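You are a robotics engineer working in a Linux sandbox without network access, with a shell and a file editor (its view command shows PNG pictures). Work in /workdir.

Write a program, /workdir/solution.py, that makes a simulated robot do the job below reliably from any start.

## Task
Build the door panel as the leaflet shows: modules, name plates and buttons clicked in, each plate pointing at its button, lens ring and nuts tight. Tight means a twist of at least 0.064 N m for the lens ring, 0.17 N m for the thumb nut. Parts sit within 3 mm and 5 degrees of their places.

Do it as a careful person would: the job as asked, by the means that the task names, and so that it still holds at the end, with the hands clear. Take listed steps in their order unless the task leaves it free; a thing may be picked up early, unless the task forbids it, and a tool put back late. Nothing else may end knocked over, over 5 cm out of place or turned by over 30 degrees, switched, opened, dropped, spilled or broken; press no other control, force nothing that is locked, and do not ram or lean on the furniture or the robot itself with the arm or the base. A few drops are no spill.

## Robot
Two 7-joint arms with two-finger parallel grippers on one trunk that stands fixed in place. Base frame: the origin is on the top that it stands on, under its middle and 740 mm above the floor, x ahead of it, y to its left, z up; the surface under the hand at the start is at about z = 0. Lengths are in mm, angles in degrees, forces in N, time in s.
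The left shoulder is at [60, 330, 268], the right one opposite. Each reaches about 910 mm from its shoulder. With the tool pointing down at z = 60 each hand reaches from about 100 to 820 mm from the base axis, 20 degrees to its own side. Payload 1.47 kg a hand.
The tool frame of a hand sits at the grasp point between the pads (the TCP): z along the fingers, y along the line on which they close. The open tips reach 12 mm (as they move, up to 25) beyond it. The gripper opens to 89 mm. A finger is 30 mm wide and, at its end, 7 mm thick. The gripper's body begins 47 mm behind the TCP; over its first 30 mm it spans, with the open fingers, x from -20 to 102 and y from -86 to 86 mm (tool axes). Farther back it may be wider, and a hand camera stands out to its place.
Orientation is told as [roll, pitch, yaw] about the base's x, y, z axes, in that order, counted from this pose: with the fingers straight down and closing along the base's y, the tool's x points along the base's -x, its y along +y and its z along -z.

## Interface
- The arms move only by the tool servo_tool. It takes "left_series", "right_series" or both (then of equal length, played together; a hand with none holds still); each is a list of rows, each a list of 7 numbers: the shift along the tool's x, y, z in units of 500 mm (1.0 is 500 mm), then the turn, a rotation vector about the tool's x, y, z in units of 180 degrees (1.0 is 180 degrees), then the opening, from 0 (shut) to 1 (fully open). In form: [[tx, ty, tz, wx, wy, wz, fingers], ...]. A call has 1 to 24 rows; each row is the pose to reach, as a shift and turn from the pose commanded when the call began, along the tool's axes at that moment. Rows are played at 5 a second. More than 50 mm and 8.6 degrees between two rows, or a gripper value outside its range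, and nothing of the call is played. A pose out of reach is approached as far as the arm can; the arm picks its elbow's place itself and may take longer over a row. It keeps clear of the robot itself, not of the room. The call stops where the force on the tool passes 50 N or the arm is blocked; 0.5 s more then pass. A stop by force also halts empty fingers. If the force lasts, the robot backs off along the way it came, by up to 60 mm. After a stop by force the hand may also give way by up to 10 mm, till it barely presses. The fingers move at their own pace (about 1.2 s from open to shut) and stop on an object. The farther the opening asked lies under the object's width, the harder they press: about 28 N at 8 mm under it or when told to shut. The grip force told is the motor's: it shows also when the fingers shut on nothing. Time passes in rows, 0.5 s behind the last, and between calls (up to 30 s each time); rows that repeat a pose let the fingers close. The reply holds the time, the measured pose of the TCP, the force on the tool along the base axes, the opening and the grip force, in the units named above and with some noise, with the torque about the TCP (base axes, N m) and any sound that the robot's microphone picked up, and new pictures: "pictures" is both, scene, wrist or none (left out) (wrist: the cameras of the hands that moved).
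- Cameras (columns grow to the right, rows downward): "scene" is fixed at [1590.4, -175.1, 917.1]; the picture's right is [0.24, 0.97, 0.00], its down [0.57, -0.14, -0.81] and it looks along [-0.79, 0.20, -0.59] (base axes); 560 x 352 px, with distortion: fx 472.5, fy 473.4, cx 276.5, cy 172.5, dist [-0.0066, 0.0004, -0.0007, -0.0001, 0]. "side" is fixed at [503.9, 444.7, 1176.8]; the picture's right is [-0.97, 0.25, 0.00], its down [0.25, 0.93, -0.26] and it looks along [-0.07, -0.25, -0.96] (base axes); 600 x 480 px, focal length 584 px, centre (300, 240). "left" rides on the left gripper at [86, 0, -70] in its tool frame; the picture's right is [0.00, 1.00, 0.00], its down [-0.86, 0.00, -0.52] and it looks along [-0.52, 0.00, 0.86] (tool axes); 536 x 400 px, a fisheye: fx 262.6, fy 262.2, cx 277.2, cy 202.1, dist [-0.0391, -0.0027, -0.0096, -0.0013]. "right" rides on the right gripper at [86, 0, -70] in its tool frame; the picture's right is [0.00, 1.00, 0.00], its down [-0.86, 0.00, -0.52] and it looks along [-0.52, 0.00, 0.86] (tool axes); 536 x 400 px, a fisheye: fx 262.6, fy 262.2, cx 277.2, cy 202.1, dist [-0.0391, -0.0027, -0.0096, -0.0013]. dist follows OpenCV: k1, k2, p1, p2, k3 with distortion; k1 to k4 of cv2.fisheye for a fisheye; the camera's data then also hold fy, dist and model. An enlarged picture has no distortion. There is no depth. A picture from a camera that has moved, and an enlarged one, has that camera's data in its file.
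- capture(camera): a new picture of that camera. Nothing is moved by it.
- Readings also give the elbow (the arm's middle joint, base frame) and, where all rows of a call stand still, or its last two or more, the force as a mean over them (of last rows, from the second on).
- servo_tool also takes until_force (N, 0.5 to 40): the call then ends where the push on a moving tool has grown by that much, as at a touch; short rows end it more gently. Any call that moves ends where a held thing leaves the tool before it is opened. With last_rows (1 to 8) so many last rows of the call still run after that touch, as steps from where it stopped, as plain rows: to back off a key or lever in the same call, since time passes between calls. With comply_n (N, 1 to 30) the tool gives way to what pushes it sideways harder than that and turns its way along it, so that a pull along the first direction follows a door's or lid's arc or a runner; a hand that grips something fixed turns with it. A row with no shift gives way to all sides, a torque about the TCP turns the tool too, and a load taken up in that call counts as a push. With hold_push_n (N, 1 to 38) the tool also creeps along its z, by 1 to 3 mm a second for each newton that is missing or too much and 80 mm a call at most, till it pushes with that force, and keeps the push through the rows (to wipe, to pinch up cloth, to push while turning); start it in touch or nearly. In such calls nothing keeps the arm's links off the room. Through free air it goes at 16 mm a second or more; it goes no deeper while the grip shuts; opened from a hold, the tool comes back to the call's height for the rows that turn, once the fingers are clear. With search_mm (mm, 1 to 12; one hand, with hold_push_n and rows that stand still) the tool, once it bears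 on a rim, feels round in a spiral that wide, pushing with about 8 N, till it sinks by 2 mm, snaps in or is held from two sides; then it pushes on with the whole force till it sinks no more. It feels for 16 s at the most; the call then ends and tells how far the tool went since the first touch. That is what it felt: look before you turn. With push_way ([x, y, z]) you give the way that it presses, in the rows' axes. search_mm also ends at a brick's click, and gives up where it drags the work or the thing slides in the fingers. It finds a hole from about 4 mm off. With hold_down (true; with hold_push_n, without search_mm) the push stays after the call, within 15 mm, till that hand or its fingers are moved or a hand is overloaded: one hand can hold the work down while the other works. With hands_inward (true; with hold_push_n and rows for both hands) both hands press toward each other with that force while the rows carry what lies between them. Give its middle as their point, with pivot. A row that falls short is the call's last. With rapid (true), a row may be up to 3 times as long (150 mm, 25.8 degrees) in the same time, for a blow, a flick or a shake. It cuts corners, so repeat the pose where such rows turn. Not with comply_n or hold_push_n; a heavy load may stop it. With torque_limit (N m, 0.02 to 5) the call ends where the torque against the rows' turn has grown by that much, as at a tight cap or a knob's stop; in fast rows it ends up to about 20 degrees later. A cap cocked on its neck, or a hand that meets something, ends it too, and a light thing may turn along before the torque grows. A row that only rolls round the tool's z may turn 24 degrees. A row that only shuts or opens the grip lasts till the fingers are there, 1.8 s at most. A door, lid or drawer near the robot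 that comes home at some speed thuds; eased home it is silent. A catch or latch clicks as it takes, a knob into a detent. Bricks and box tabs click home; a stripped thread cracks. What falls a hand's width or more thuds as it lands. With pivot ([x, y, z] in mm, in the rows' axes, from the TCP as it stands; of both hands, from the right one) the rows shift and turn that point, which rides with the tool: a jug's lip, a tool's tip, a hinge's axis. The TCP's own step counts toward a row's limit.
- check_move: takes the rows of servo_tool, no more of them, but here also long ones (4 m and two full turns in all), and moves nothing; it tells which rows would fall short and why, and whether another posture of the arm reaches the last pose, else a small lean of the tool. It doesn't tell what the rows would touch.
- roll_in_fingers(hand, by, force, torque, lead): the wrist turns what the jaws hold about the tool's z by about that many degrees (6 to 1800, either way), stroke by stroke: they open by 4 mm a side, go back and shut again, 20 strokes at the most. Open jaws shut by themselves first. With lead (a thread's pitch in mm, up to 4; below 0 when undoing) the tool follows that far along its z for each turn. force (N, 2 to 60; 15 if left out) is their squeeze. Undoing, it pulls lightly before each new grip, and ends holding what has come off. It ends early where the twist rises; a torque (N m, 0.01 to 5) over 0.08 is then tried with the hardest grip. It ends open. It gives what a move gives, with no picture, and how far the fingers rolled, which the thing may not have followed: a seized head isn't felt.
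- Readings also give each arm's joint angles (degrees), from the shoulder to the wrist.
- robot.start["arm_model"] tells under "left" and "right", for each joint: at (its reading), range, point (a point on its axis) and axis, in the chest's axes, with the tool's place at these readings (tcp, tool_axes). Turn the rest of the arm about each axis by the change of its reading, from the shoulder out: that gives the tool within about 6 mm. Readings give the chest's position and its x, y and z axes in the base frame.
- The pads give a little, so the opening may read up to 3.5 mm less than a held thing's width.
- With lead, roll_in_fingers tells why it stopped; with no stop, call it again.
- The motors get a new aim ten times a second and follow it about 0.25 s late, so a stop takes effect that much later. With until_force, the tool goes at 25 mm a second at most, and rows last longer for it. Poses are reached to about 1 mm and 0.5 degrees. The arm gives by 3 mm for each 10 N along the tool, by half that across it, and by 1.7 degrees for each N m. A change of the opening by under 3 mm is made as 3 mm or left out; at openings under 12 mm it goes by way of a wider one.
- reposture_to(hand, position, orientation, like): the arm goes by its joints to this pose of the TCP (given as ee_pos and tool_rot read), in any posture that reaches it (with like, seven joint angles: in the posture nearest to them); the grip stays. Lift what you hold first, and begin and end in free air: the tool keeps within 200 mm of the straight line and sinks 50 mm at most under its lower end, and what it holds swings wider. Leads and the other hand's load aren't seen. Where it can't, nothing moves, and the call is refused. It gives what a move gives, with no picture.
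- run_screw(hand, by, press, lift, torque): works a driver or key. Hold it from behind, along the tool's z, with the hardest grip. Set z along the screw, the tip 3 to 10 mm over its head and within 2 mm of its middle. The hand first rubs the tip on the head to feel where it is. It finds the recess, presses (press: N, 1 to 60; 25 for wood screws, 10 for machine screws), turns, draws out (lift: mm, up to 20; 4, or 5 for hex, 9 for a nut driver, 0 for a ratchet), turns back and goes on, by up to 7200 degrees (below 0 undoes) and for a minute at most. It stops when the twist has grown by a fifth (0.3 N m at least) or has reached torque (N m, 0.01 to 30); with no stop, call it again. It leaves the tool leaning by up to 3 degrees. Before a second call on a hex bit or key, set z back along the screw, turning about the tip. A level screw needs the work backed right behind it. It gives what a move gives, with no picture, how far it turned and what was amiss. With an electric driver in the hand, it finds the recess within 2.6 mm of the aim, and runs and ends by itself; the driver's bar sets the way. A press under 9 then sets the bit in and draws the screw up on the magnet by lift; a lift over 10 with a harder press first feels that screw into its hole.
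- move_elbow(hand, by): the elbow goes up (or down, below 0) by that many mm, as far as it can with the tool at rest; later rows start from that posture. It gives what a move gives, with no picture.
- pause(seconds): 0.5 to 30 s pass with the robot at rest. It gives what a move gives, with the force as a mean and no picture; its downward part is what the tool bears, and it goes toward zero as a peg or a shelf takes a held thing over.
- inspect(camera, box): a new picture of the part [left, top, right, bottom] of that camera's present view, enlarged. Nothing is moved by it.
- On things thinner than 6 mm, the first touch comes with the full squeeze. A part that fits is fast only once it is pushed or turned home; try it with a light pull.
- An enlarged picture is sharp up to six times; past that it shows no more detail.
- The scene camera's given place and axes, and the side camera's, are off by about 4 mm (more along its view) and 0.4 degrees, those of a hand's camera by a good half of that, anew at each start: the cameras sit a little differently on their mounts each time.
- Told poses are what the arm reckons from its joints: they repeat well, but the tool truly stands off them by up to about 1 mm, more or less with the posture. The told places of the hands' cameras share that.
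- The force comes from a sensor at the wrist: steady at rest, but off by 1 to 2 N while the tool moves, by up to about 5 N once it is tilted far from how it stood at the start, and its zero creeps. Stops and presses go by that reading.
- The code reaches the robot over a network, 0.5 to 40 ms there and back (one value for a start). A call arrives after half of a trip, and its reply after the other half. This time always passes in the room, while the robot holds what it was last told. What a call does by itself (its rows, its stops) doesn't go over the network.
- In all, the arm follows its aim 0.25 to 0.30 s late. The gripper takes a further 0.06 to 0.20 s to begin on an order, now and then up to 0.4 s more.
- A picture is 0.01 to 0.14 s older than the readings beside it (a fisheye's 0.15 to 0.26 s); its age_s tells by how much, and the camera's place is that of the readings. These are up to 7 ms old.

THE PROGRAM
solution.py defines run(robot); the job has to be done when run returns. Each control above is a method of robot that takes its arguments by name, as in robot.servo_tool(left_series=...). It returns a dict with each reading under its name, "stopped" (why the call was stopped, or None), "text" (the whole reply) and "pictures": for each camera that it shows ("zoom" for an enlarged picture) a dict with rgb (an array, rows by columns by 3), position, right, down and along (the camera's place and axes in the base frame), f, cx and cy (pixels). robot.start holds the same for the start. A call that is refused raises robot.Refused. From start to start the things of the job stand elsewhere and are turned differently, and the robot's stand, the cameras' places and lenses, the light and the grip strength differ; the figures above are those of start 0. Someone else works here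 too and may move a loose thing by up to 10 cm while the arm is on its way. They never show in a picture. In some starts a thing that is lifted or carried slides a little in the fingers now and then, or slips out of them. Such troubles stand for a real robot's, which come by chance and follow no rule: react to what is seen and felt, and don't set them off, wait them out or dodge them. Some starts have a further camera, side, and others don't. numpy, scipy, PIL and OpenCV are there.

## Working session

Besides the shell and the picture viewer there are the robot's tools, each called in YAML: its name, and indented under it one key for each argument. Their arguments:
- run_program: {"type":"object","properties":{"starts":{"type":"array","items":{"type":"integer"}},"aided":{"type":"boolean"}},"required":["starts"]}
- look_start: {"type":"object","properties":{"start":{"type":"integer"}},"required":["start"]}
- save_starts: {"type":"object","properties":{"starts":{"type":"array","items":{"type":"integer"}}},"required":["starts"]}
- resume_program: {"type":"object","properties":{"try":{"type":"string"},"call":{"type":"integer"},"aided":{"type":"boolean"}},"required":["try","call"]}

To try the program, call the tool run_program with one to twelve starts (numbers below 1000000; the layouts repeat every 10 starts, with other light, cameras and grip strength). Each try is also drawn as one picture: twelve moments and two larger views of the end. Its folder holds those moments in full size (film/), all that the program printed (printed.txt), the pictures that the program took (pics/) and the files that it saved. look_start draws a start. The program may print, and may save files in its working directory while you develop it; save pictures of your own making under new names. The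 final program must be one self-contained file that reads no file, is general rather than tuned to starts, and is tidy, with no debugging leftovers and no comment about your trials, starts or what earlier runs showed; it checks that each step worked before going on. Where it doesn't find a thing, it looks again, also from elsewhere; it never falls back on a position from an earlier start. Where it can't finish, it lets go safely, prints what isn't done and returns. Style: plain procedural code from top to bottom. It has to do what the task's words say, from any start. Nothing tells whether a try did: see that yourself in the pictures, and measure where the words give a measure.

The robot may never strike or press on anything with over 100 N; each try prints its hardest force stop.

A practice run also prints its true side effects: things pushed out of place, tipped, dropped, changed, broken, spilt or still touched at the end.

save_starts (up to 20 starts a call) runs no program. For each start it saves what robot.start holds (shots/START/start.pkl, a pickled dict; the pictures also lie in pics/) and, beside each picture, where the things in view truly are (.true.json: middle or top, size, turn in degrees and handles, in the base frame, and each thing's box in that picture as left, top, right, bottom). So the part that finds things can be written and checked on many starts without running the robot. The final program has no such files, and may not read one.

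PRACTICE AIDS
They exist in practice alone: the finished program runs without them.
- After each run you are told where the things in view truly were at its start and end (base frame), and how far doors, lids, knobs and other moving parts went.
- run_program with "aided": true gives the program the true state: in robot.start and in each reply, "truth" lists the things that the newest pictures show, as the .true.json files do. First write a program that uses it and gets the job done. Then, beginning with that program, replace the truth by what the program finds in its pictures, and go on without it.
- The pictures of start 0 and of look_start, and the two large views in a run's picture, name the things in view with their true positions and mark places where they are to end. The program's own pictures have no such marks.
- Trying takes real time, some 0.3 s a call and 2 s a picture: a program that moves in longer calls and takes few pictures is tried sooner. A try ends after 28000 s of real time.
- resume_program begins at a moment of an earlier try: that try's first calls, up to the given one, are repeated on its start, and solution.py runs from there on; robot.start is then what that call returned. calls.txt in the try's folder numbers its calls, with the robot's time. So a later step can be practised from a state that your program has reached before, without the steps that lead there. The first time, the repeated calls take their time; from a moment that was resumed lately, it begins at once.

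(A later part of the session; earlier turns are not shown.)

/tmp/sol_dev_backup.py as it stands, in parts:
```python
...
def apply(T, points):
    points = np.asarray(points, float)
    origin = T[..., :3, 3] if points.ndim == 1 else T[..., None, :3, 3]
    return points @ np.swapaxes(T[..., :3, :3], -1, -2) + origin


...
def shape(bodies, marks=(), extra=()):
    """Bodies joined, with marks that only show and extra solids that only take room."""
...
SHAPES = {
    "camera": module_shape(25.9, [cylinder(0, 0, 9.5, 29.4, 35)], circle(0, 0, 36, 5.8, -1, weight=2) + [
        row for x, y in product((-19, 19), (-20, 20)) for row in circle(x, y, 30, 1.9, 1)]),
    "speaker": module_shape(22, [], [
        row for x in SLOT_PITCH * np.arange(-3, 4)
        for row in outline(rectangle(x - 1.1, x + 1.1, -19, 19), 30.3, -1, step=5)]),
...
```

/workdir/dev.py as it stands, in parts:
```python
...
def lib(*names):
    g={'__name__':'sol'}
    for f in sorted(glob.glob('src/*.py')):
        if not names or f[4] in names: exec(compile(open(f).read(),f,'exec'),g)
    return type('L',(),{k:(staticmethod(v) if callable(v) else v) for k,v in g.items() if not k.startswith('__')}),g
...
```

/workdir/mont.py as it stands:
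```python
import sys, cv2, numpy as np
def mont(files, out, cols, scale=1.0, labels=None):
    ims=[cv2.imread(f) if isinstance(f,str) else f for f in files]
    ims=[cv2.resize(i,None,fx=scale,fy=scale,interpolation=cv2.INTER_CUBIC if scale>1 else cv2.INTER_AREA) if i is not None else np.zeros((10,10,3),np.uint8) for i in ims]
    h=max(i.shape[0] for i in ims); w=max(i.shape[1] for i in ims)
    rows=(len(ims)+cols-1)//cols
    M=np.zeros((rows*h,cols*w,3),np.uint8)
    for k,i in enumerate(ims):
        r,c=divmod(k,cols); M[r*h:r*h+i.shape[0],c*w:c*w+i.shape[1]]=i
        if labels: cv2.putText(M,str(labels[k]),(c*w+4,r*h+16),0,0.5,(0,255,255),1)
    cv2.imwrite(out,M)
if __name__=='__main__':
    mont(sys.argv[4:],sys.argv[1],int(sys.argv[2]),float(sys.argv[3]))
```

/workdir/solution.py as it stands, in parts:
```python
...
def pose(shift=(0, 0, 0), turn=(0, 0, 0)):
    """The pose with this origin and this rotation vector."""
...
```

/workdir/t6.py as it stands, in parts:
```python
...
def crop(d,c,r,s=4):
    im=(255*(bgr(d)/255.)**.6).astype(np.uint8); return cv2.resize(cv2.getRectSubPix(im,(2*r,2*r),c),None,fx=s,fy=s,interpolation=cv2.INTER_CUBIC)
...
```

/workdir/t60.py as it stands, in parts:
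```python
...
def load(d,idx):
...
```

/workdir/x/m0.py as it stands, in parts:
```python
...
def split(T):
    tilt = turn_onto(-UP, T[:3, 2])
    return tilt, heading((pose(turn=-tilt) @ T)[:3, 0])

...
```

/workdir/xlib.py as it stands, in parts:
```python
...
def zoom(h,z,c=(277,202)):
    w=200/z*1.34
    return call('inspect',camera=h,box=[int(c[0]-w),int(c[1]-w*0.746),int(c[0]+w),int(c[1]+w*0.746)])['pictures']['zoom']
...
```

View /workdir/runs/047_start187/film.png

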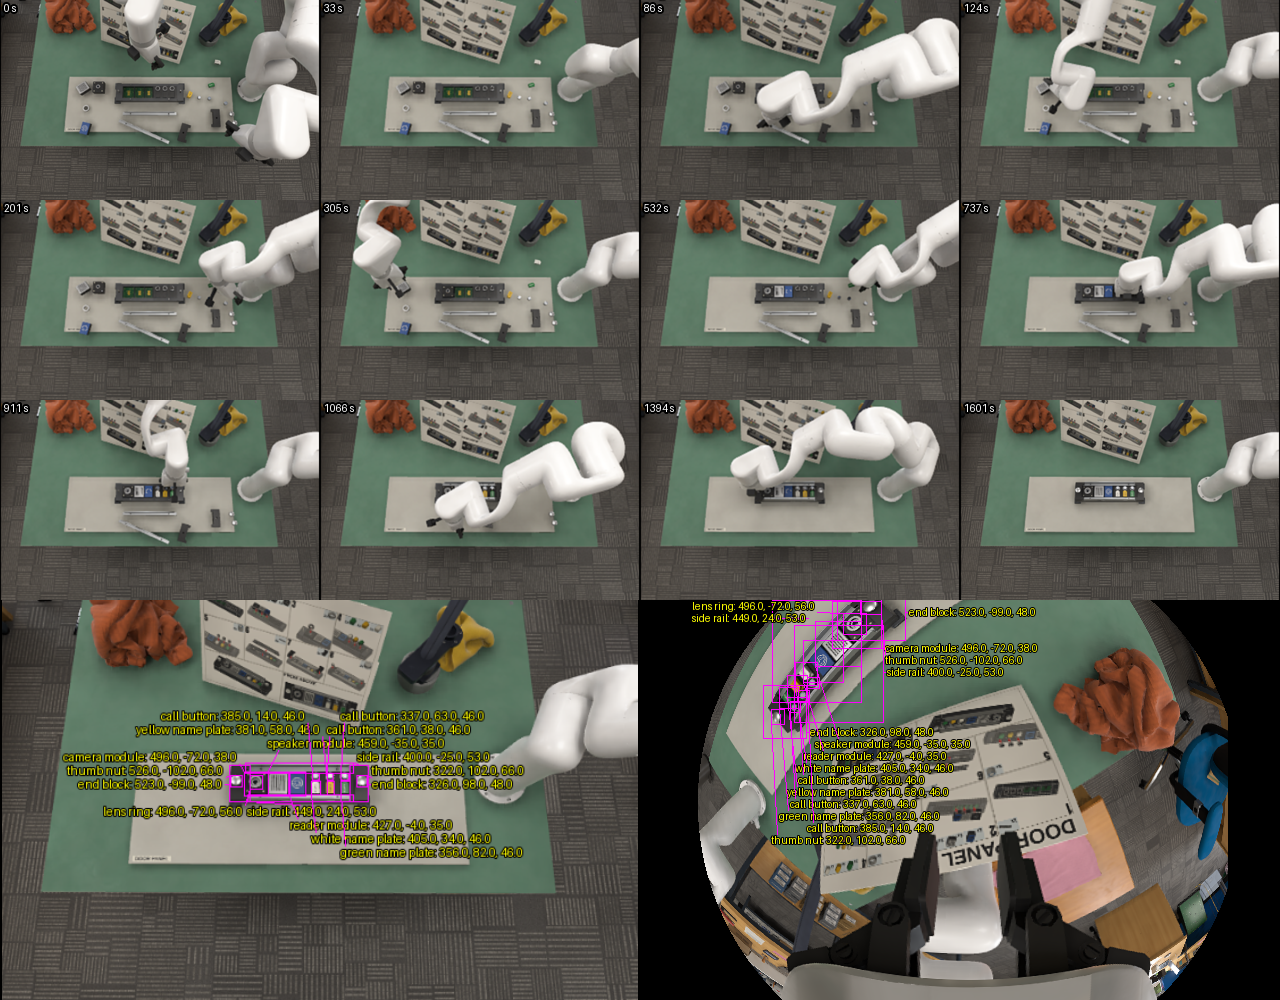

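```bash
cd /workdir && cat > t95.py <<'EOF'
import glob, numpy as np
from PIL import Image, ImageDraw
ims=[]
for s in range(180,190):
    f=sorted(glob.glob(f'runs/047_start{s}/film/*.png'))[-1]
    im=Image.open(f).convert('RGB').resize((480,302)); ImageDraw.Draw(im).text((4,4),str(s),fill=(255,255,0)); ims.append(im)
M=Image.new('RGB',(480*3,302*4))
for i,im in enumerate(ims): M.paste(im,(480*(i%3),302*(i//3)))
M.save('v/ends047.png')
# reported end poses: camera, speaker, reader, ring, white, yellow, green, 3 buttons, 2 rails, 2 blocks, 2 nuts
E={180:"496 -72 38 135;459 -35 35 135;428 -4 35 135;496 -72 56 0;405 34 46 135;381 58 46 135;357 82 46 134;385 14 46 0;361 38 46 0;337 62 46 0;399 -25 53 135;450 24 53 -45;523 -99 48 -45;326 98 48 135;526 -102 66 0;322 101 66 0",
181:"496 -72 38 134;459 -35 35 -45;428 -4 35 135;496 -72 56 0;405 34 46 135;381 58 46 134;357 82 46 136;385 14 46 0;361 38 46 0;337 62 46 0;400 -26 53 135;449 24 53 -45;522 -99 48 -45;326 98 48 135;526 -102 66 0;322 101 66 0",
182:"496 -72 38 -46;459 -35 35 135;427 -4 35 135;496 -72 56 0;405 34 46 135;381 58 46 135;357 82 46 136;385 14 46 0;361 38 46 0;337 62 46 0;400 -26 53 135;449 25 53 -45;523 -100 48 -45;326 99 48 135;526 -102 66 0;322 101 66 0",
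183:"461 -107 38 134;424 -70 35 135;392 -40 35 135;461 -107 56 0;370 -1 46 135;346 23 46 135;321 47 46 135;350 -21 46 0;326 3 46 0;302 27 46 0;365 -61 53 135;414 -12 53 -45;488 -135 48 -45;290 63 48 135;491 -137 66 0;287 66 66 0",
184:"495 -142 38 134;458 -105 35 135;427 -74 35 135;496 -142 56 0;404 -36 46 135;380 -12 46 135;356 12 46 135;385 -56 46 0;361 -32 46 0;337 -8 46 0;399 -95 53 135;448 -46 53 -45;523 -168 48 -45;326 28 48 135;526 -172 66 0;322 31 66 0",
185:"496 -72 38 134;459 -35 35 135;428 -4 35 135;496 -72 56 0;405 34 46 135;381 58 46 135;357 82 46 135;385 14 46 0;361 38 46 0;337 62 46 0;400 -26 53 135;450 24 53 -45;523 -99 48 -45;326 97 48 135;526 -102 66 0;323 101 66 0",
186:"496 -143 38 -46;459 -106 35 135;427 -75 35 -45;495 -143 56 0;404 -37 46 135;380 -13 46 135;356 12 46 135;385 -56 46 0;361 -32 46 0;337 -8 46 0;399 -95 53 135;449 -46 53 -45;523 -170 48 -46;326 27 48 135;526 -173 66 0;322 31 66 0",
187:"496 -72 38 134;459 -35 35 135;427 -4 35 -45;496 -72 56 0;405 34 46 136;381 58 46 135;356 82 46 135;385 14 46 0;361 38 46 0;337 63 46 0;400 -25 53 135;449 24 53 -45;523 -99 48 -45;326 98 48 135;526 -102 66 0;322 102 66 0",
188:"496 -72 38 -46;459 -35 36 135;427 -4 35 135;496 -72 56 0;405 34 46 135;381 58 46 135;356 82 46 136;385 14 46 0;361 39 46 0;337 63 46 0;400 -25 53 135;449 24 53 -45;523 -99 48 -45;325 98 48 136;526 -102 66 0;322 102 66 0",
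189:"496 -143 38 134;459 -106 36 -45;427 -75 35 135;496 -143 56 0;405 -37 46 135;381 -13 46 136;357 11 46 135;385 -56 46 0;361 -32 46 0;337 -8 46 0;399 -96 53 135;449 -46 53 -45;524 -170 48 -47;325 27 48 135;526 -173 66 0;322 31 66 0"}
import dev
L=dev.lib(); L=L[0] if isinstance(L,tuple) else L
R=L.pose(turn=(0,0,135))[:3,:3]
for s,t in E.items():
    P=np.array([r.split() for r in t.split(';')],float); o=P[-2:,:3].mean(0)*(1,1,0); Q=(P[:,:3]-o)@R
    seats=np.array([T[:2,3] for n,ss in L.STEPS for T in ss])
    d=np.linalg.norm(Q[:,None,:2]-seats,axis=2).min(1); a=P[P[:,3]!=0,3]
    print(s,'worst offset from a seat %.1f mm'%d.max(),'worst turn %.0f deg'%np.abs((a-135+90)%180-90).max())
EOF
python3 t95.py; sed -n '/^def press/,/^def screw/p' solution.py; grep -n "^STEPS" -A12 solution.py; grep -n "^THREADS\|^PERIOD\|^CLICKING" -A1 solution.py
```

```text
180 worst offset from a seat 5.1 mm worst turn 1 deg
181 worst offset from a seat 5.1 mm worst turn 1 deg
182 worst offset from a seat 4.5 mm worst turn 1 deg
183 worst offset from a seat 4.4 mm worst turn 1 deg
184 worst offset from a seat 5.2 mm worst turn 1 deg
185 worst offset from a seat 5.5 mm worst turn 1 deg
186 worst offset from a seat 5.4 mm worst turn 1 deg
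187 worst offset from a seat 5.4 mm worst turn 1 deg
188 worst offset from a seat 4.8 mm worst turn 1 deg
189 worst offset from a seat 4.8 mm worst turn 2 deg
def press(thing, seat):
    """Presses a part home with the finger tips, until it clicks."""
    opening, top = (24, 29.4) if thing["kind"] == "camera" else (0, thing["form"]["corners"][:, 2].max())
    tools = panel()["pose"] @ seat @ spin(np.arange(0, 360, 30)) @ pose((0, 0, top + tip_reach(opening))) @ DOWN
    costs = [best_posture(hand, tools)[1] + np.abs(polar(hand, tools)[:, 5] - polar(hand, tool(hand))[5]) / 90
             + length((tool(hand) - tools[0])[:3, 3]) / 100 + reluctance(thing, hand, tools) for hand in HANDS]
    which, k = np.unravel_index(np.argmin(costs), np.shape(costs))
    hand, home = HANDS[which], tools[k]
    thing["tried"].append((hand, home))
    go(hand, lifted(home, 50), opening)
    check_seat(hand, thing, seat, limit_of(thing["kind"]) + 1)
    set_elbow(hand, [home])
    glide(hand, lifted(home, 3 + (inverse(panel()["pose"] @ seat) @ thing["pose"])[2, 3]))
    free, slant = force_on(hand), apply(spin(bearing_of(hand, home[:3, 3])), (-0.45, 0, -1))
    for _ in range(24):
        push, left = force_on(hand) - free, (tool(hand) - home)[2, 3]
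        jolt = push[2] * left > 125 + 15 * len(thing["tried"])  # the part would shoot home too hard
        if push[2] > (12 if STATE["clicks"] else 48) or left < -5 or jolt:
            break
        step = slant * (3 if push[2] < 38 else 1.5) + push * (0.25, 0.25, 0)  # the arm gives upward and outward
        if play(hand, [pose(step) @ tool(hand)] * 2)["stopped"]:
            break
    glide(hand, lifted(tool(hand), 50), 15)
    if not STATE["clicks"]:
        raise Trouble(f"the {thing['name']} did not click in")


def screw(thing, seat):
1974:STEPS = ([(kind, pose([(x, 0, 12)])) for kind, x in BAYS.items()] + [("ring", pose([(BAYS["camera"], 0, 42)]))]
1975-         + [(colour + " plate", pose([(x, PLATE_Y, PANEL_TOP)])) for colour, x in ROWS.items()]
1976-         + [("button", pose([(x, BUTTON_Y, PANEL_TOP)])) for x in ROWS.values()]
1977-         + 2 * [("rail", spin([0, 180]) @ pose((0, RAIL_Y, PANEL_TOP)))]
1978-         + 2 * [("block", spin([0, 180]) @ pose((STUD_X, 0, PANEL_TOP)))]
1979-         + 2 * [("nut", spin([0, 180]) @ pose((STUD_X, 0, PANEL_TOP + 20)))])
1980-
1981-
1982-def limit_of(kind):
1983-    """The height above its seat below which a part is in, and not on a rim."""
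1984-    return 13 if kind in BAYS else min(PROUD[kind] + 4, (PROUD[kind] + ENTRY[kind]) / 2)
1985-
1986-
280:PERIOD = dict(camera=180, speaker=180, reader=180, ring=0, plate=360, button=0, rail=360, block=360, nut=0, panel=360)
281-RESTS = dict.fromkeys(BAYS, [UP, -UP] + SIDES) | dict(
--
1972:CLICKING = (*BAYS, "plate", "button")
1973:THREADS = dict(ring=(0.75, 0.11), nut=(1.0, 0.27))  # pitch and tightening torque in N m
1974-STEPS = ([(kind, pose([(x, 0, 12)])) for kind, x in BAYS.items()] + [("ring", pose([(BAYS["camera"], 0, 42)]))]
```

View /workdir/v/ends047.png

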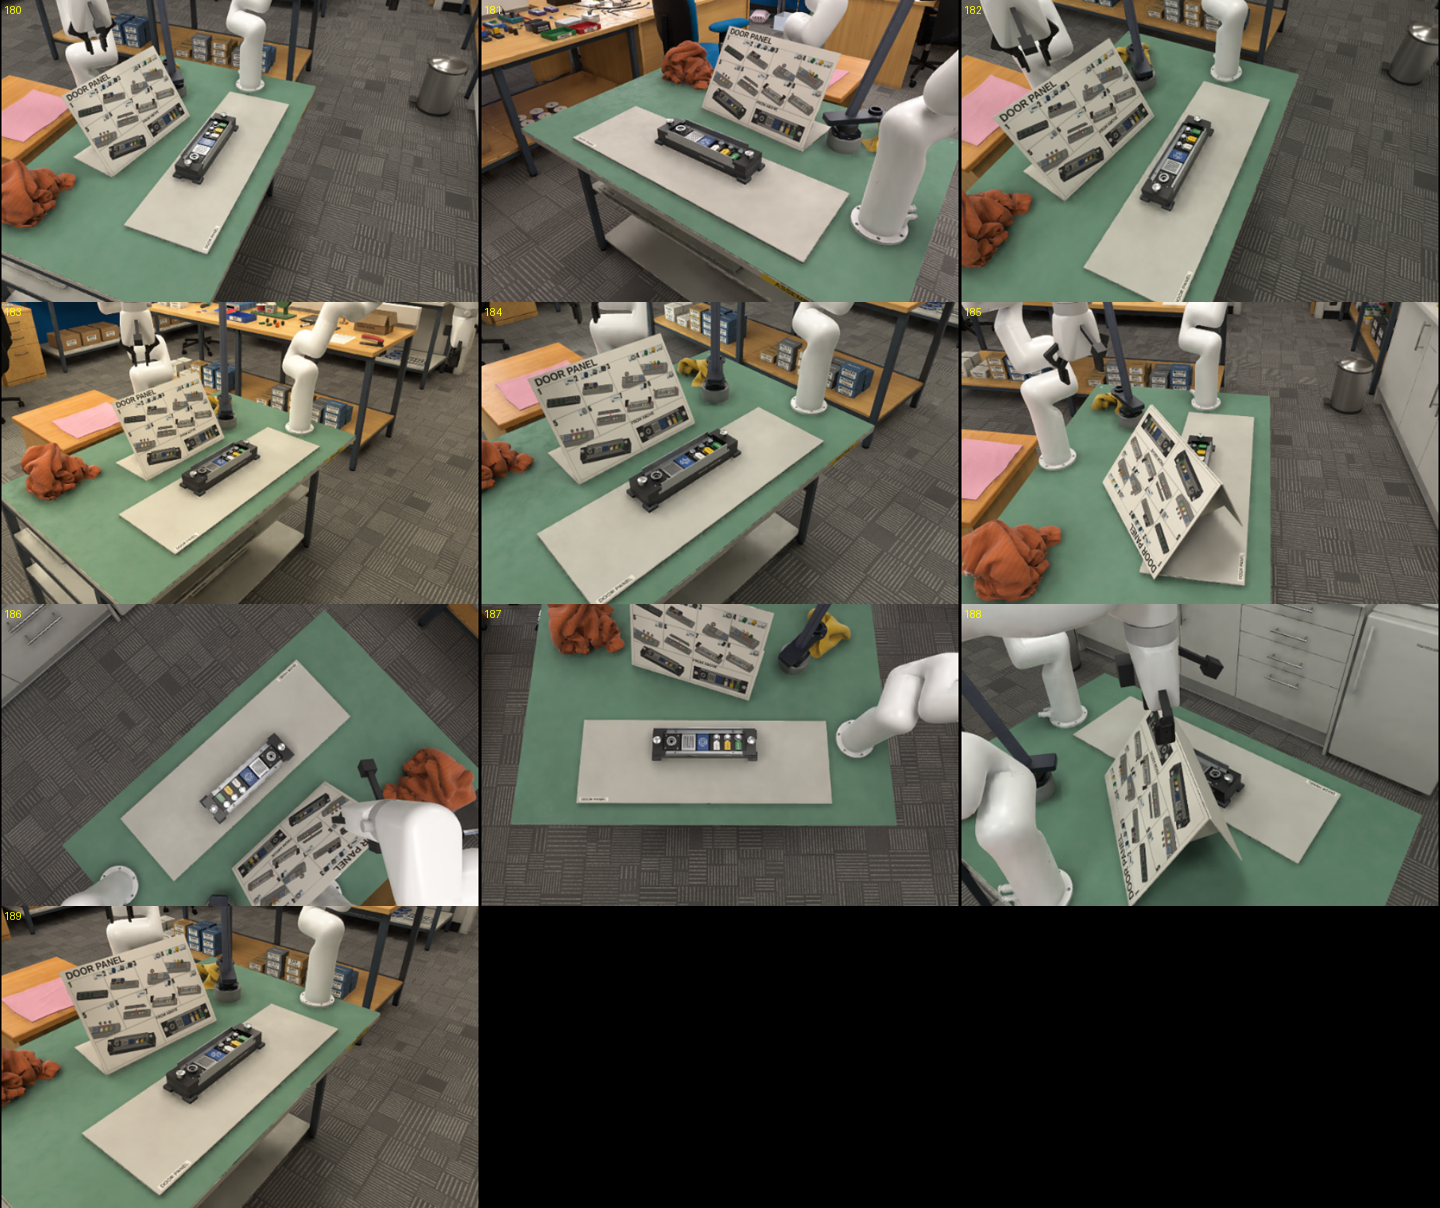

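```bash
cd /workdir && python3 - <<'EOF'
src=open('t95.py').read()
src=src[:src.index('for s,t in E.items():')]
exec(src)
kinds="camera speaker reader ring white yellow green button button button rail rail block block nut nut".split()
worst={}
for s,t in E.items():
    P=np.array([r.split() for r in t.split(';')],float); o=P[-2:,:3].mean(0)*(1,1,0); Q=(P[:,:3]-o)@R
    ds=[]
    for k,q in zip(kinds,Q):
        seats=np.array([L.apply(T,L.SHAPES[n.split()[-1]]['middle']) for n,ss in L.STEPS if n.split()[0]==k for T in ss])+(0,0,8)
        d=seats-q; d=d[np.argmin(np.linalg.norm(d,axis=1))]; ds.append(np.linalg.norm(d))
        if ds[-1]>worst.get(k,(0,))[0]: worst[k]=(round(ds[-1],1),np.round(d,1))
    print(s,'worst %.1f mm (%s)'%(max(ds),kinds[int(np.argmax(ds))]))
for k,v in worst.items(): print(k,v)
EOF
ls runs/047_start187/pics | tail -4; ls runs/047_start180/pics | tail -4; python3 - <<'EOF'
import json,glob
f=sorted(glob.glob('/workdir/shots/0/**/*.true.json',recursive=True))+sorted(glob.glob('/workdir/start0/pics/*scene*.json'))
print(f[:4]); print(open(f[0]).read()[:900])
EOF
```

```text
180 worst 1.3 mm (rail)
181 worst 1.1 mm (rail)
182 worst 1.1 mm (block)
183 worst 1.3 mm (rail)
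184 worst 1.2 mm (block)
185 worst 1.1 mm (block)
186 worst 1.1 mm (white)
187 worst 1.1 mm (green)
188 worst 1.4 mm (speaker)
189 worst 1.5 mm (block)
camera (np.float64(1.0), array([ 0.8,  0. , -0.5]))
speaker (np.float64(1.4), array([ 0.5,  0. , -1.3]))
reader (np.float64(1.1), array([ 0.3, -1.1, -0.3]))
ring (np.float64(1.0), array([ 0.8,  0. , -0.5]))
white (np.float64(1.1), array([-0.2, -1. , -0.5]))
yellow (np.float64(1.1), array([-0.1, -1. , -0.5]))
green (np.float64(1.1), array([-0.1, -1. , -0.5]))
button (np.float64(0.9), array([ 0.6, -0.6, -0.2]))
rail (np.float64(1.3), array([1.1, 0.7, 0. ]))
block (np.float64(1.5), array([1.3, 0.7, 0. ]))
nut (np.float64(0.5), array([-0.5,  0. ,  0. ]))
909_zoom.json
909_zoom.png
923_zoom.json
923_zoom.png
753_zoom.json
753_zoom.png
767_zoom.json
767_zoom.png
['/workdir/shots/0/pics/000_left.true.json', '/workdir/shots/0/pics/000_right.true.json', '/workdir/shots/0/pics/000_scene.true.json', '/workdir/shots/0/pics/000_side.true.json']
{"time_s": 0.0, "things": [{"name": "side rail", "centre": [494.0, 70.0, 23.0], "size": [254.0, 14.0, 30.0], "yaw": 135.0, "tilt": 0, "foot_top_z": [8.0, 38.0], "box": [35, 207, 58, 267]}, {"name": "end block", "centre": [174.0, 449.0, 10.0], "size": [41.0, 84.0, 20.0], "yaw": -173.0, "tilt": 0, "foot_top_z": [0.0, 20.0], "box": [90, 55, 152, 103]}, {"name": "side rail", "centre": [603.0, 110.0, 20.0], "size": [254.0, 14.0, 30.0], "yaw": 147.0, "tilt": 9, "foot_top_z": [0.0, 40.0], "box": [61, 239, 79, 297]}, {"name": "end block", "centre": [403.0, 329.0, 10.0], "size": [41.0, 84.0, 20.0], "yaw": -125.0, "tilt": 0, "foot_top_z": [0.0, 20.0], "box": [85, 186, 109, 232]}, {"name": "camera module", "centre": [550.0, -264.0, 24.0], "size": [52.0, 54.0, 36.0], "yaw": -177.0, "tilt": 10, "foot_top_z":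 [0.0, 48.0], "box": [5, 233, 18, 255]}, {"name": "speaker module", "centre": [724.0, -294.0, 
```

```bash
cd /workdir && python3 - <<'EOF'
import json,glob
seen=set()
for f in sorted(glob.glob('shots/*/pics/000_scene.true.json')):
    for t in json.load(open(f))['things']:
        if 'module' in t['name'] and t['tilt']==0:
            seen.add((t['name'],tuple(t['size']),t['centre'][2],tuple(t['foot_top_z'])))
for s in sorted(seen): print(s)
EOF
grep -n "^PROUD\|^ENTRY" -A1 solution.py; grep -n '"clicks"' solution.py
python3 - <<'EOF'
import glob
from PIL import Image, ImageDraw
ims=[]
for s in (187,189):
    fs=sorted(glob.glob(f'/workdir/runs/047_start{s}/pics/*.png'),key=lambda f:int(f.split('/')[-1].split('_')[0]))
    print(s,len(fs),[f.split('/')[-1] for f in fs[-8:]])
a=Image.open(sorted(glob.glob('/workdir/runs/047_start187/film/*.png'))[-1]).convert('RGB'); b=Image.open(sorted(glob.glob('/workdir/runs/047_start189/film/*.png'))[-1]).convert('RGB'); print(a.size,b.size)
w,h=a.size
A=a.crop((int(.33*w),int(.2*h),int(.63*w),int(.56*h))).resize((840,634),Image.LANCZOS)
B=b.crop((int(.12*w),int(.08*h),int(.6*w),int(.68*h))).resize((806,634),Image.LANCZOS)
M=Image.new('RGB',(1646,634)); M.paste(A,(0,0)); M.paste(B,(840,0)); M.save('/workdir/v/close047.png')
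EOF
```

```text
('camera module', (52.0, 54.0, 36.0), 18.0, (0.0, 36.0))
('camera module', (52.0, 54.0, 36.0), 26.0, (8.0, 44.0))
('reader module', (36.0, 54.0, 30.0), 23.0, (8.0, 38.0))
('speaker module', (44.0, 54.0, 30.0), 15.0, (0.0, 30.0))
('speaker module', (44.0, 54.0, 30.0), 23.0, (8.0, 38.0))
1970:ENTRY = dict.fromkeys(BAYS, 18) | dict(ring=6, plate=6, button=6, rail=8, block=30, nut=10)
1971:PROUD = dict.fromkeys(BAYS, 3.5) | dict(ring=2, plate=1.2, button=1, rail=0, block=4, nut=6)
1972-CLICKING = (*BAYS, "plate", "button")
638:    STATE.update(reply, clicks=STATE["clicks"] + ("snap" in reply["text"]))
2077:            unfixed = thing["kind"] in THREADS or thing["kind"] in CLICKING and not STATE["clicks"]
2100:        if push[2] > (12 if STATE["clicks"] else 48) or left < -5 or jolt:
2106:    if not STATE["clicks"]:
2136:    STATE["clicks"] = 0
2141:        if STATE["clicks"] or thing["kind"] not in CLICKING:
2151:    elif thing["kind"] in CLICKING and not STATE["clicks"]:
187 146 ['862_zoom.png', '875_zoom.png', '878_zoom.png', '888_zoom.png', '900_zoom.png', '908_zoom.png', '909_zoom.png', '923_zoom.png']
189 130 ['706_zoom.png', '724_zoom.png', '730_zoom.png', '739_zoom.png', '752_zoom.png', '762_zoom.png', '763_zoom.png', '777_zoom.png']
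(640, 400) (640, 400)
```

View /workdir/v/close047.png

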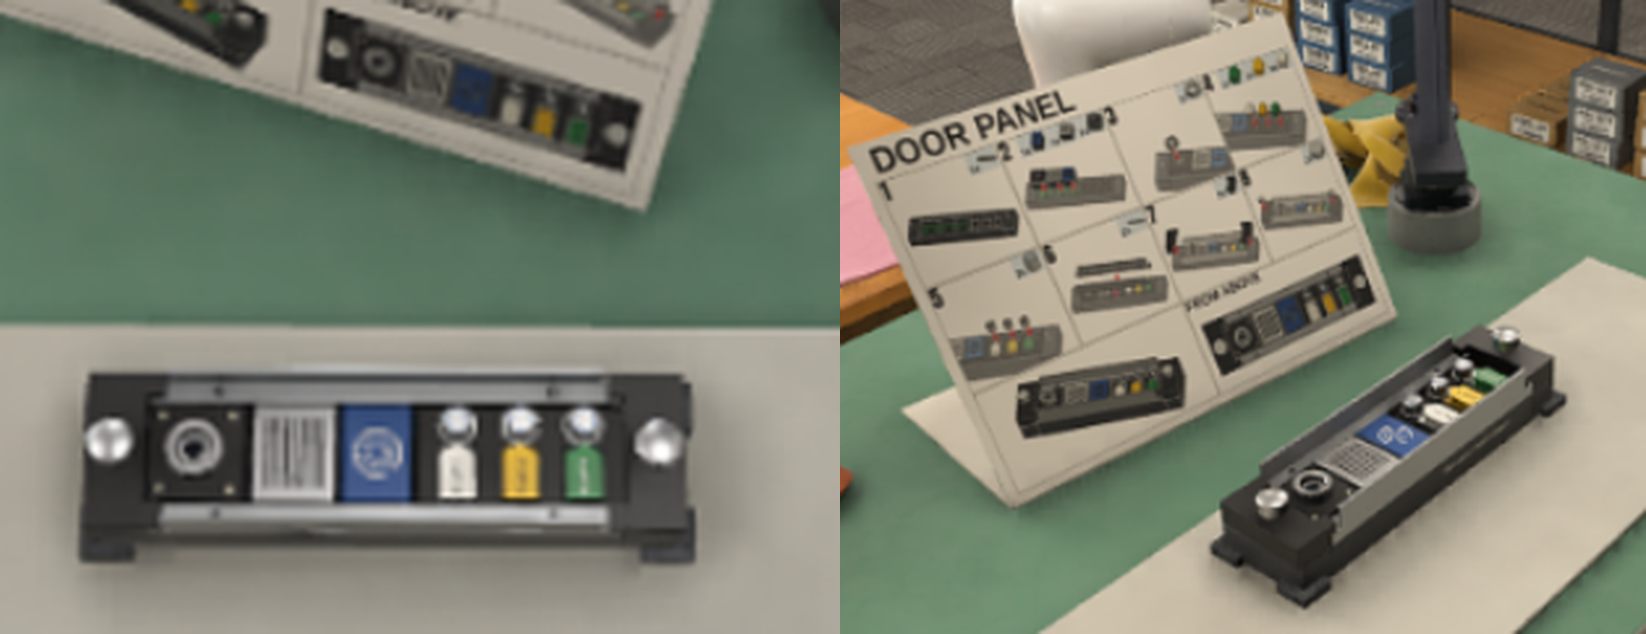

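```bash
cd /workdir; python3 - <<'EOF'
import glob, json, numpy as np, cv2
from PIL import Image, ImageDraw
j=sorted(glob.glob('/workdir/runs/047_start187/pics/*zoom.json'))[40]; print(open(j).read()[:600])
EOF
cat ortho.py | head -30; ls v | grep -i -E "leaf|read|mod" | head -20
```

```text
{"position": [383.5, 304.3, 194.2], "right": [-0.0814, -0.9967, -0.0017], "down": [-0.6885, 0.0549, 0.7232], "along": [-0.7207, 0.06, -0.6907], "f": 557.0, "cx": 239.0, "cy": 522.5, "age_s": 0.173}
from ba0 import *
from mont import mont
cal=np.load('cal7.npy'); V=[corrected(d,cal) for d in L]
def ortho(d,O,ex,ey,xr,yr,s=5,grid=10):
    xs=np.arange(xr[0],xr[1],1/s); ys=np.arange(yr[1],yr[0],-1/s); X,Y=np.meshgrid(xs,ys)
    uv=project(d,O+X.reshape(-1,1)*ex+Y.reshape(-1,1)*ey).reshape(*X.shape,2).astype(np.float32)
    im=cv2.remap(bgr(d),uv[...,0],uv[...,1],cv2.INTER_LINEAR)
    im=(255*(im/255.)**0.65).astype(np.uint8)
    for x in range(int(np.ceil(xr[0]/grid))*grid,xr[1],grid):
        cv2.putText(im,str(x),(int((x-xr[0])*s)+1,10),0,0.33,(0,255,255))
        for y in range(int(np.ceil(yr[0]/grid))*grid,yr[1],grid):
            cv2.drawMarker(im,(int(round((x-xr[0])*s)),int(round((yr[1]-y)*s))),(0,0,255),cv2.MARKER_CROSS,5)
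    for y in range(int(np.ceil(yr[0]/grid))*grid,yr[1],grid): cv2.putText(im,str(y),(0,int((yr[1]-y)*s)-2),0,0.33,(0,255,255))
    return im
Rc=rv([0,0,cal[9]]); C=cal[6:9]
if __name__=='__main__':
    ims=[ortho(V[i],C+A(0,0,z),Rc[:,0],Rc[:,1],(x-50,x+50),(-48,48),6) for i,x,z in((16,-115,37.5),(17,-40,37.5),(18,40,43.7),(1,-40,35),(9,-40,35),(19,115,43.7))]
    mont(ims,'v/a.png',3)
```

```bash
cd /workdir && cat > t96.py <<'EOF'
import glob, json, numpy as np, cv2
def best(run, P, n=1):
    out=[]
    for f in glob.glob(f'runs/{run}/pics/*zoom.json'):
        k=int(f.split('/')[-1].split('_')[0]); d=json.load(open(f)); im=cv2.imread(f[:-4]+'png')
        R=np.array([d['right'],d['down'],d['along']]); q=R@(P-np.array(d['position']))
        if q[2]<=0: continue
        u,v=d['f']*q[0]/q[2]+d['cx'],d['f']*q[1]/q[2]+d['cy']; m=25*d['f']/q[2]
        if m<u<im.shape[1]-m and m<v<im.shape[0]-m: out.append((k,d['f']/q[2],d,im))
    return out
def top(d,im,P,half=(95,36),s=7):
    ex,ey=np.array([-1,1,0])/2**.5,np.array([-1,-1,0])/2**.5
    X,Y=np.meshgrid(np.arange(-half[0],half[0],1/s),np.arange(half[1],-half[1],-1/s))
    q=(P+X[...,None]*ex+Y[...,None]*ey-np.array(d['position']))@np.array([d['right'],d['down'],d['along']]).T
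    return cv2.remap(im,(d['f']*q[...,0]/q[...,2]+d['cx']).astype('f4'),(d['f']*q[...,1]/q[...,2]+d['cy']).astype('f4'),cv2.INTER_CUBIC)
rows=[]
for run,P in (('047_start187',(459,-35,50)),('047_start182',(459,-35,50)),('047_start189',(459,-106,50))):
    P=np.array(P,float); c=sorted(best(run,P),key=lambda o:o[0]); last=max(int(f.split('/')[-1].split('_')[0]) for f in glob.glob(f'runs/{run}/pics/*.json'))
    c=[o for o in c if o[0]>0.35*last]; c=sorted(c,key=lambda o:-o[1])[:2]; print(run,[(o[0],round(o[1],1)) for o in c])
    rows.append(np.hstack([top(o[2],o[3],P,(80,34),5) for o in (c*2)[:2]]))
cv2.imwrite('v/sym.png',np.vstack(rows))
EOF
python3 t96.py
```

```text
047_start187 [(713, np.float64(2.8)), (743, np.float64(2.7))]
047_start182 [(265, np.float64(5.1)), (307, np.float64(3.0))]
047_start189 [(292, np.float64(5.0)), (358, np.float64(3.0))]
```

View /workdir/v/sym.png

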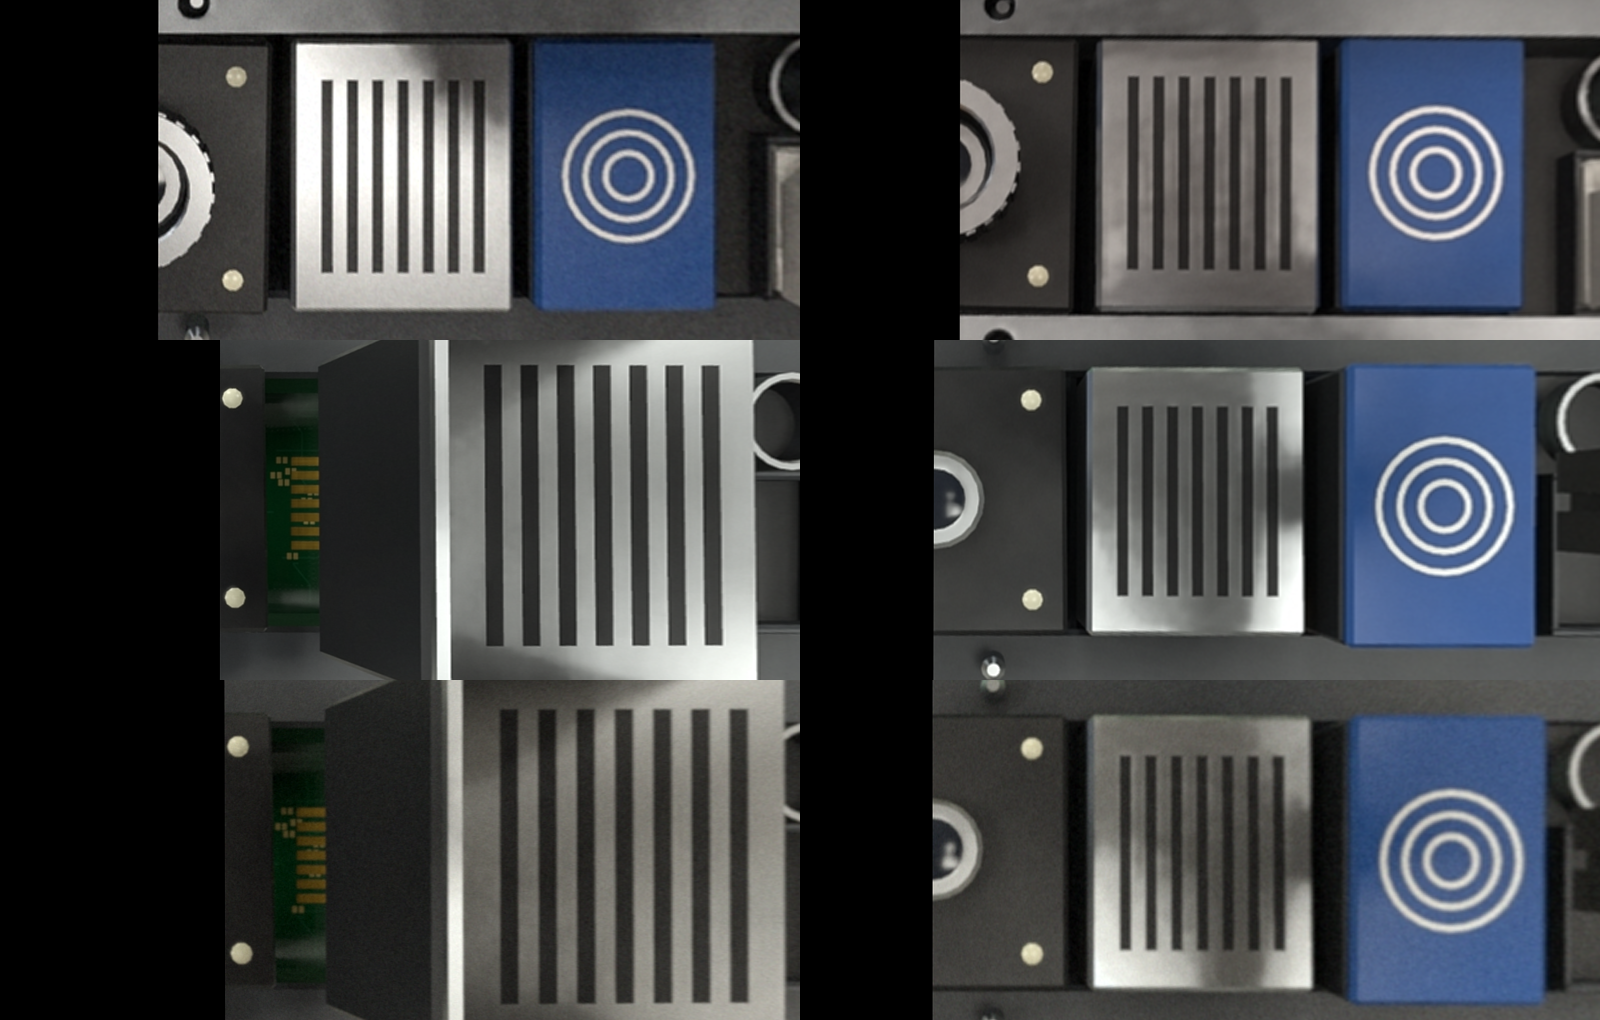

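```bash
cd /workdir && cmp solution.py runs/047_start189/solution.py && echo "identical to tested file"; sed -n 1,22p solution.py; echo ...; grep -n -i -E "pickle|open\(|np\.load|imwrite|imread|truth|debug|TODO|trial|start [0-9]|run [0-9]|layout|earlier" solution.py; echo "prints:"; grep -n "print(" solution.py; awk 'length>120' solution.py | wc -l
```

```text
identical to tested file
"""Builds the door panel: modules, lens ring, name plates, buttons, rails, end blocks, thumb nuts.

The hand cameras find every part by fitting its edges in several pictures. Each part is then
taken by the hand that reaches it, measured again between the fingers, set in, pressed or screwed
home, and checked. Lengths are in mm, angles in degrees, poses are 4 x 4 matrices.
"""
import re
from collections import Counter
from contextlib import suppress
from functools import lru_cache
from itertools import combinations, product

import cv2
import numpy as np
from scipy import ndimage
from scipy.spatial.transform import Rotation


class Trouble(Exception):
    """A step did not go as planned."""


...
615:        todo = np.flatnonzero(hopeful & (least > abs(elbow) / 70 + 0.3))
616:        if len(todo):
617:            joints, miss = posture(hand, poses[todo], elbow)
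620:            better = cost < least[todo]
621:            best[todo[better]], least[todo[better]] = joints[better], cost[better]
1054:def come_to_see(hand, point, far, facing, earlier=(), opening=FULL_GAP):
1055:    """Brings the camera that far from a point, facing about that way, and not where earlier ones stood."""
1062:    if len(earlier):
1063:        cost += np.maximum(26 - angle_between(origins[:, None] - point, np.array(earlier) - point).min(1), 0) / 3
1248:            earlier = [eye(view)[:3, 3] + point - middle for view in sharp for point in points[::4]]
1249:            if len(sharp) >= 2 or not come_to_see(hand, middle, max(200, span), bearing_of(hand, middle), earlier):
2071:    """A part that an earlier attempt has left in one of the seats, as seen from two sides, and that seat."""
prints:
1943:            print(f"leaflet: {trouble}")
2178:            print(f"Trying again: {trouble}")
2223:        print(f"Giving up: {trouble}. Parts not in place:", ", ".join(name for name, _ in steps_left()) or "none")
0
```

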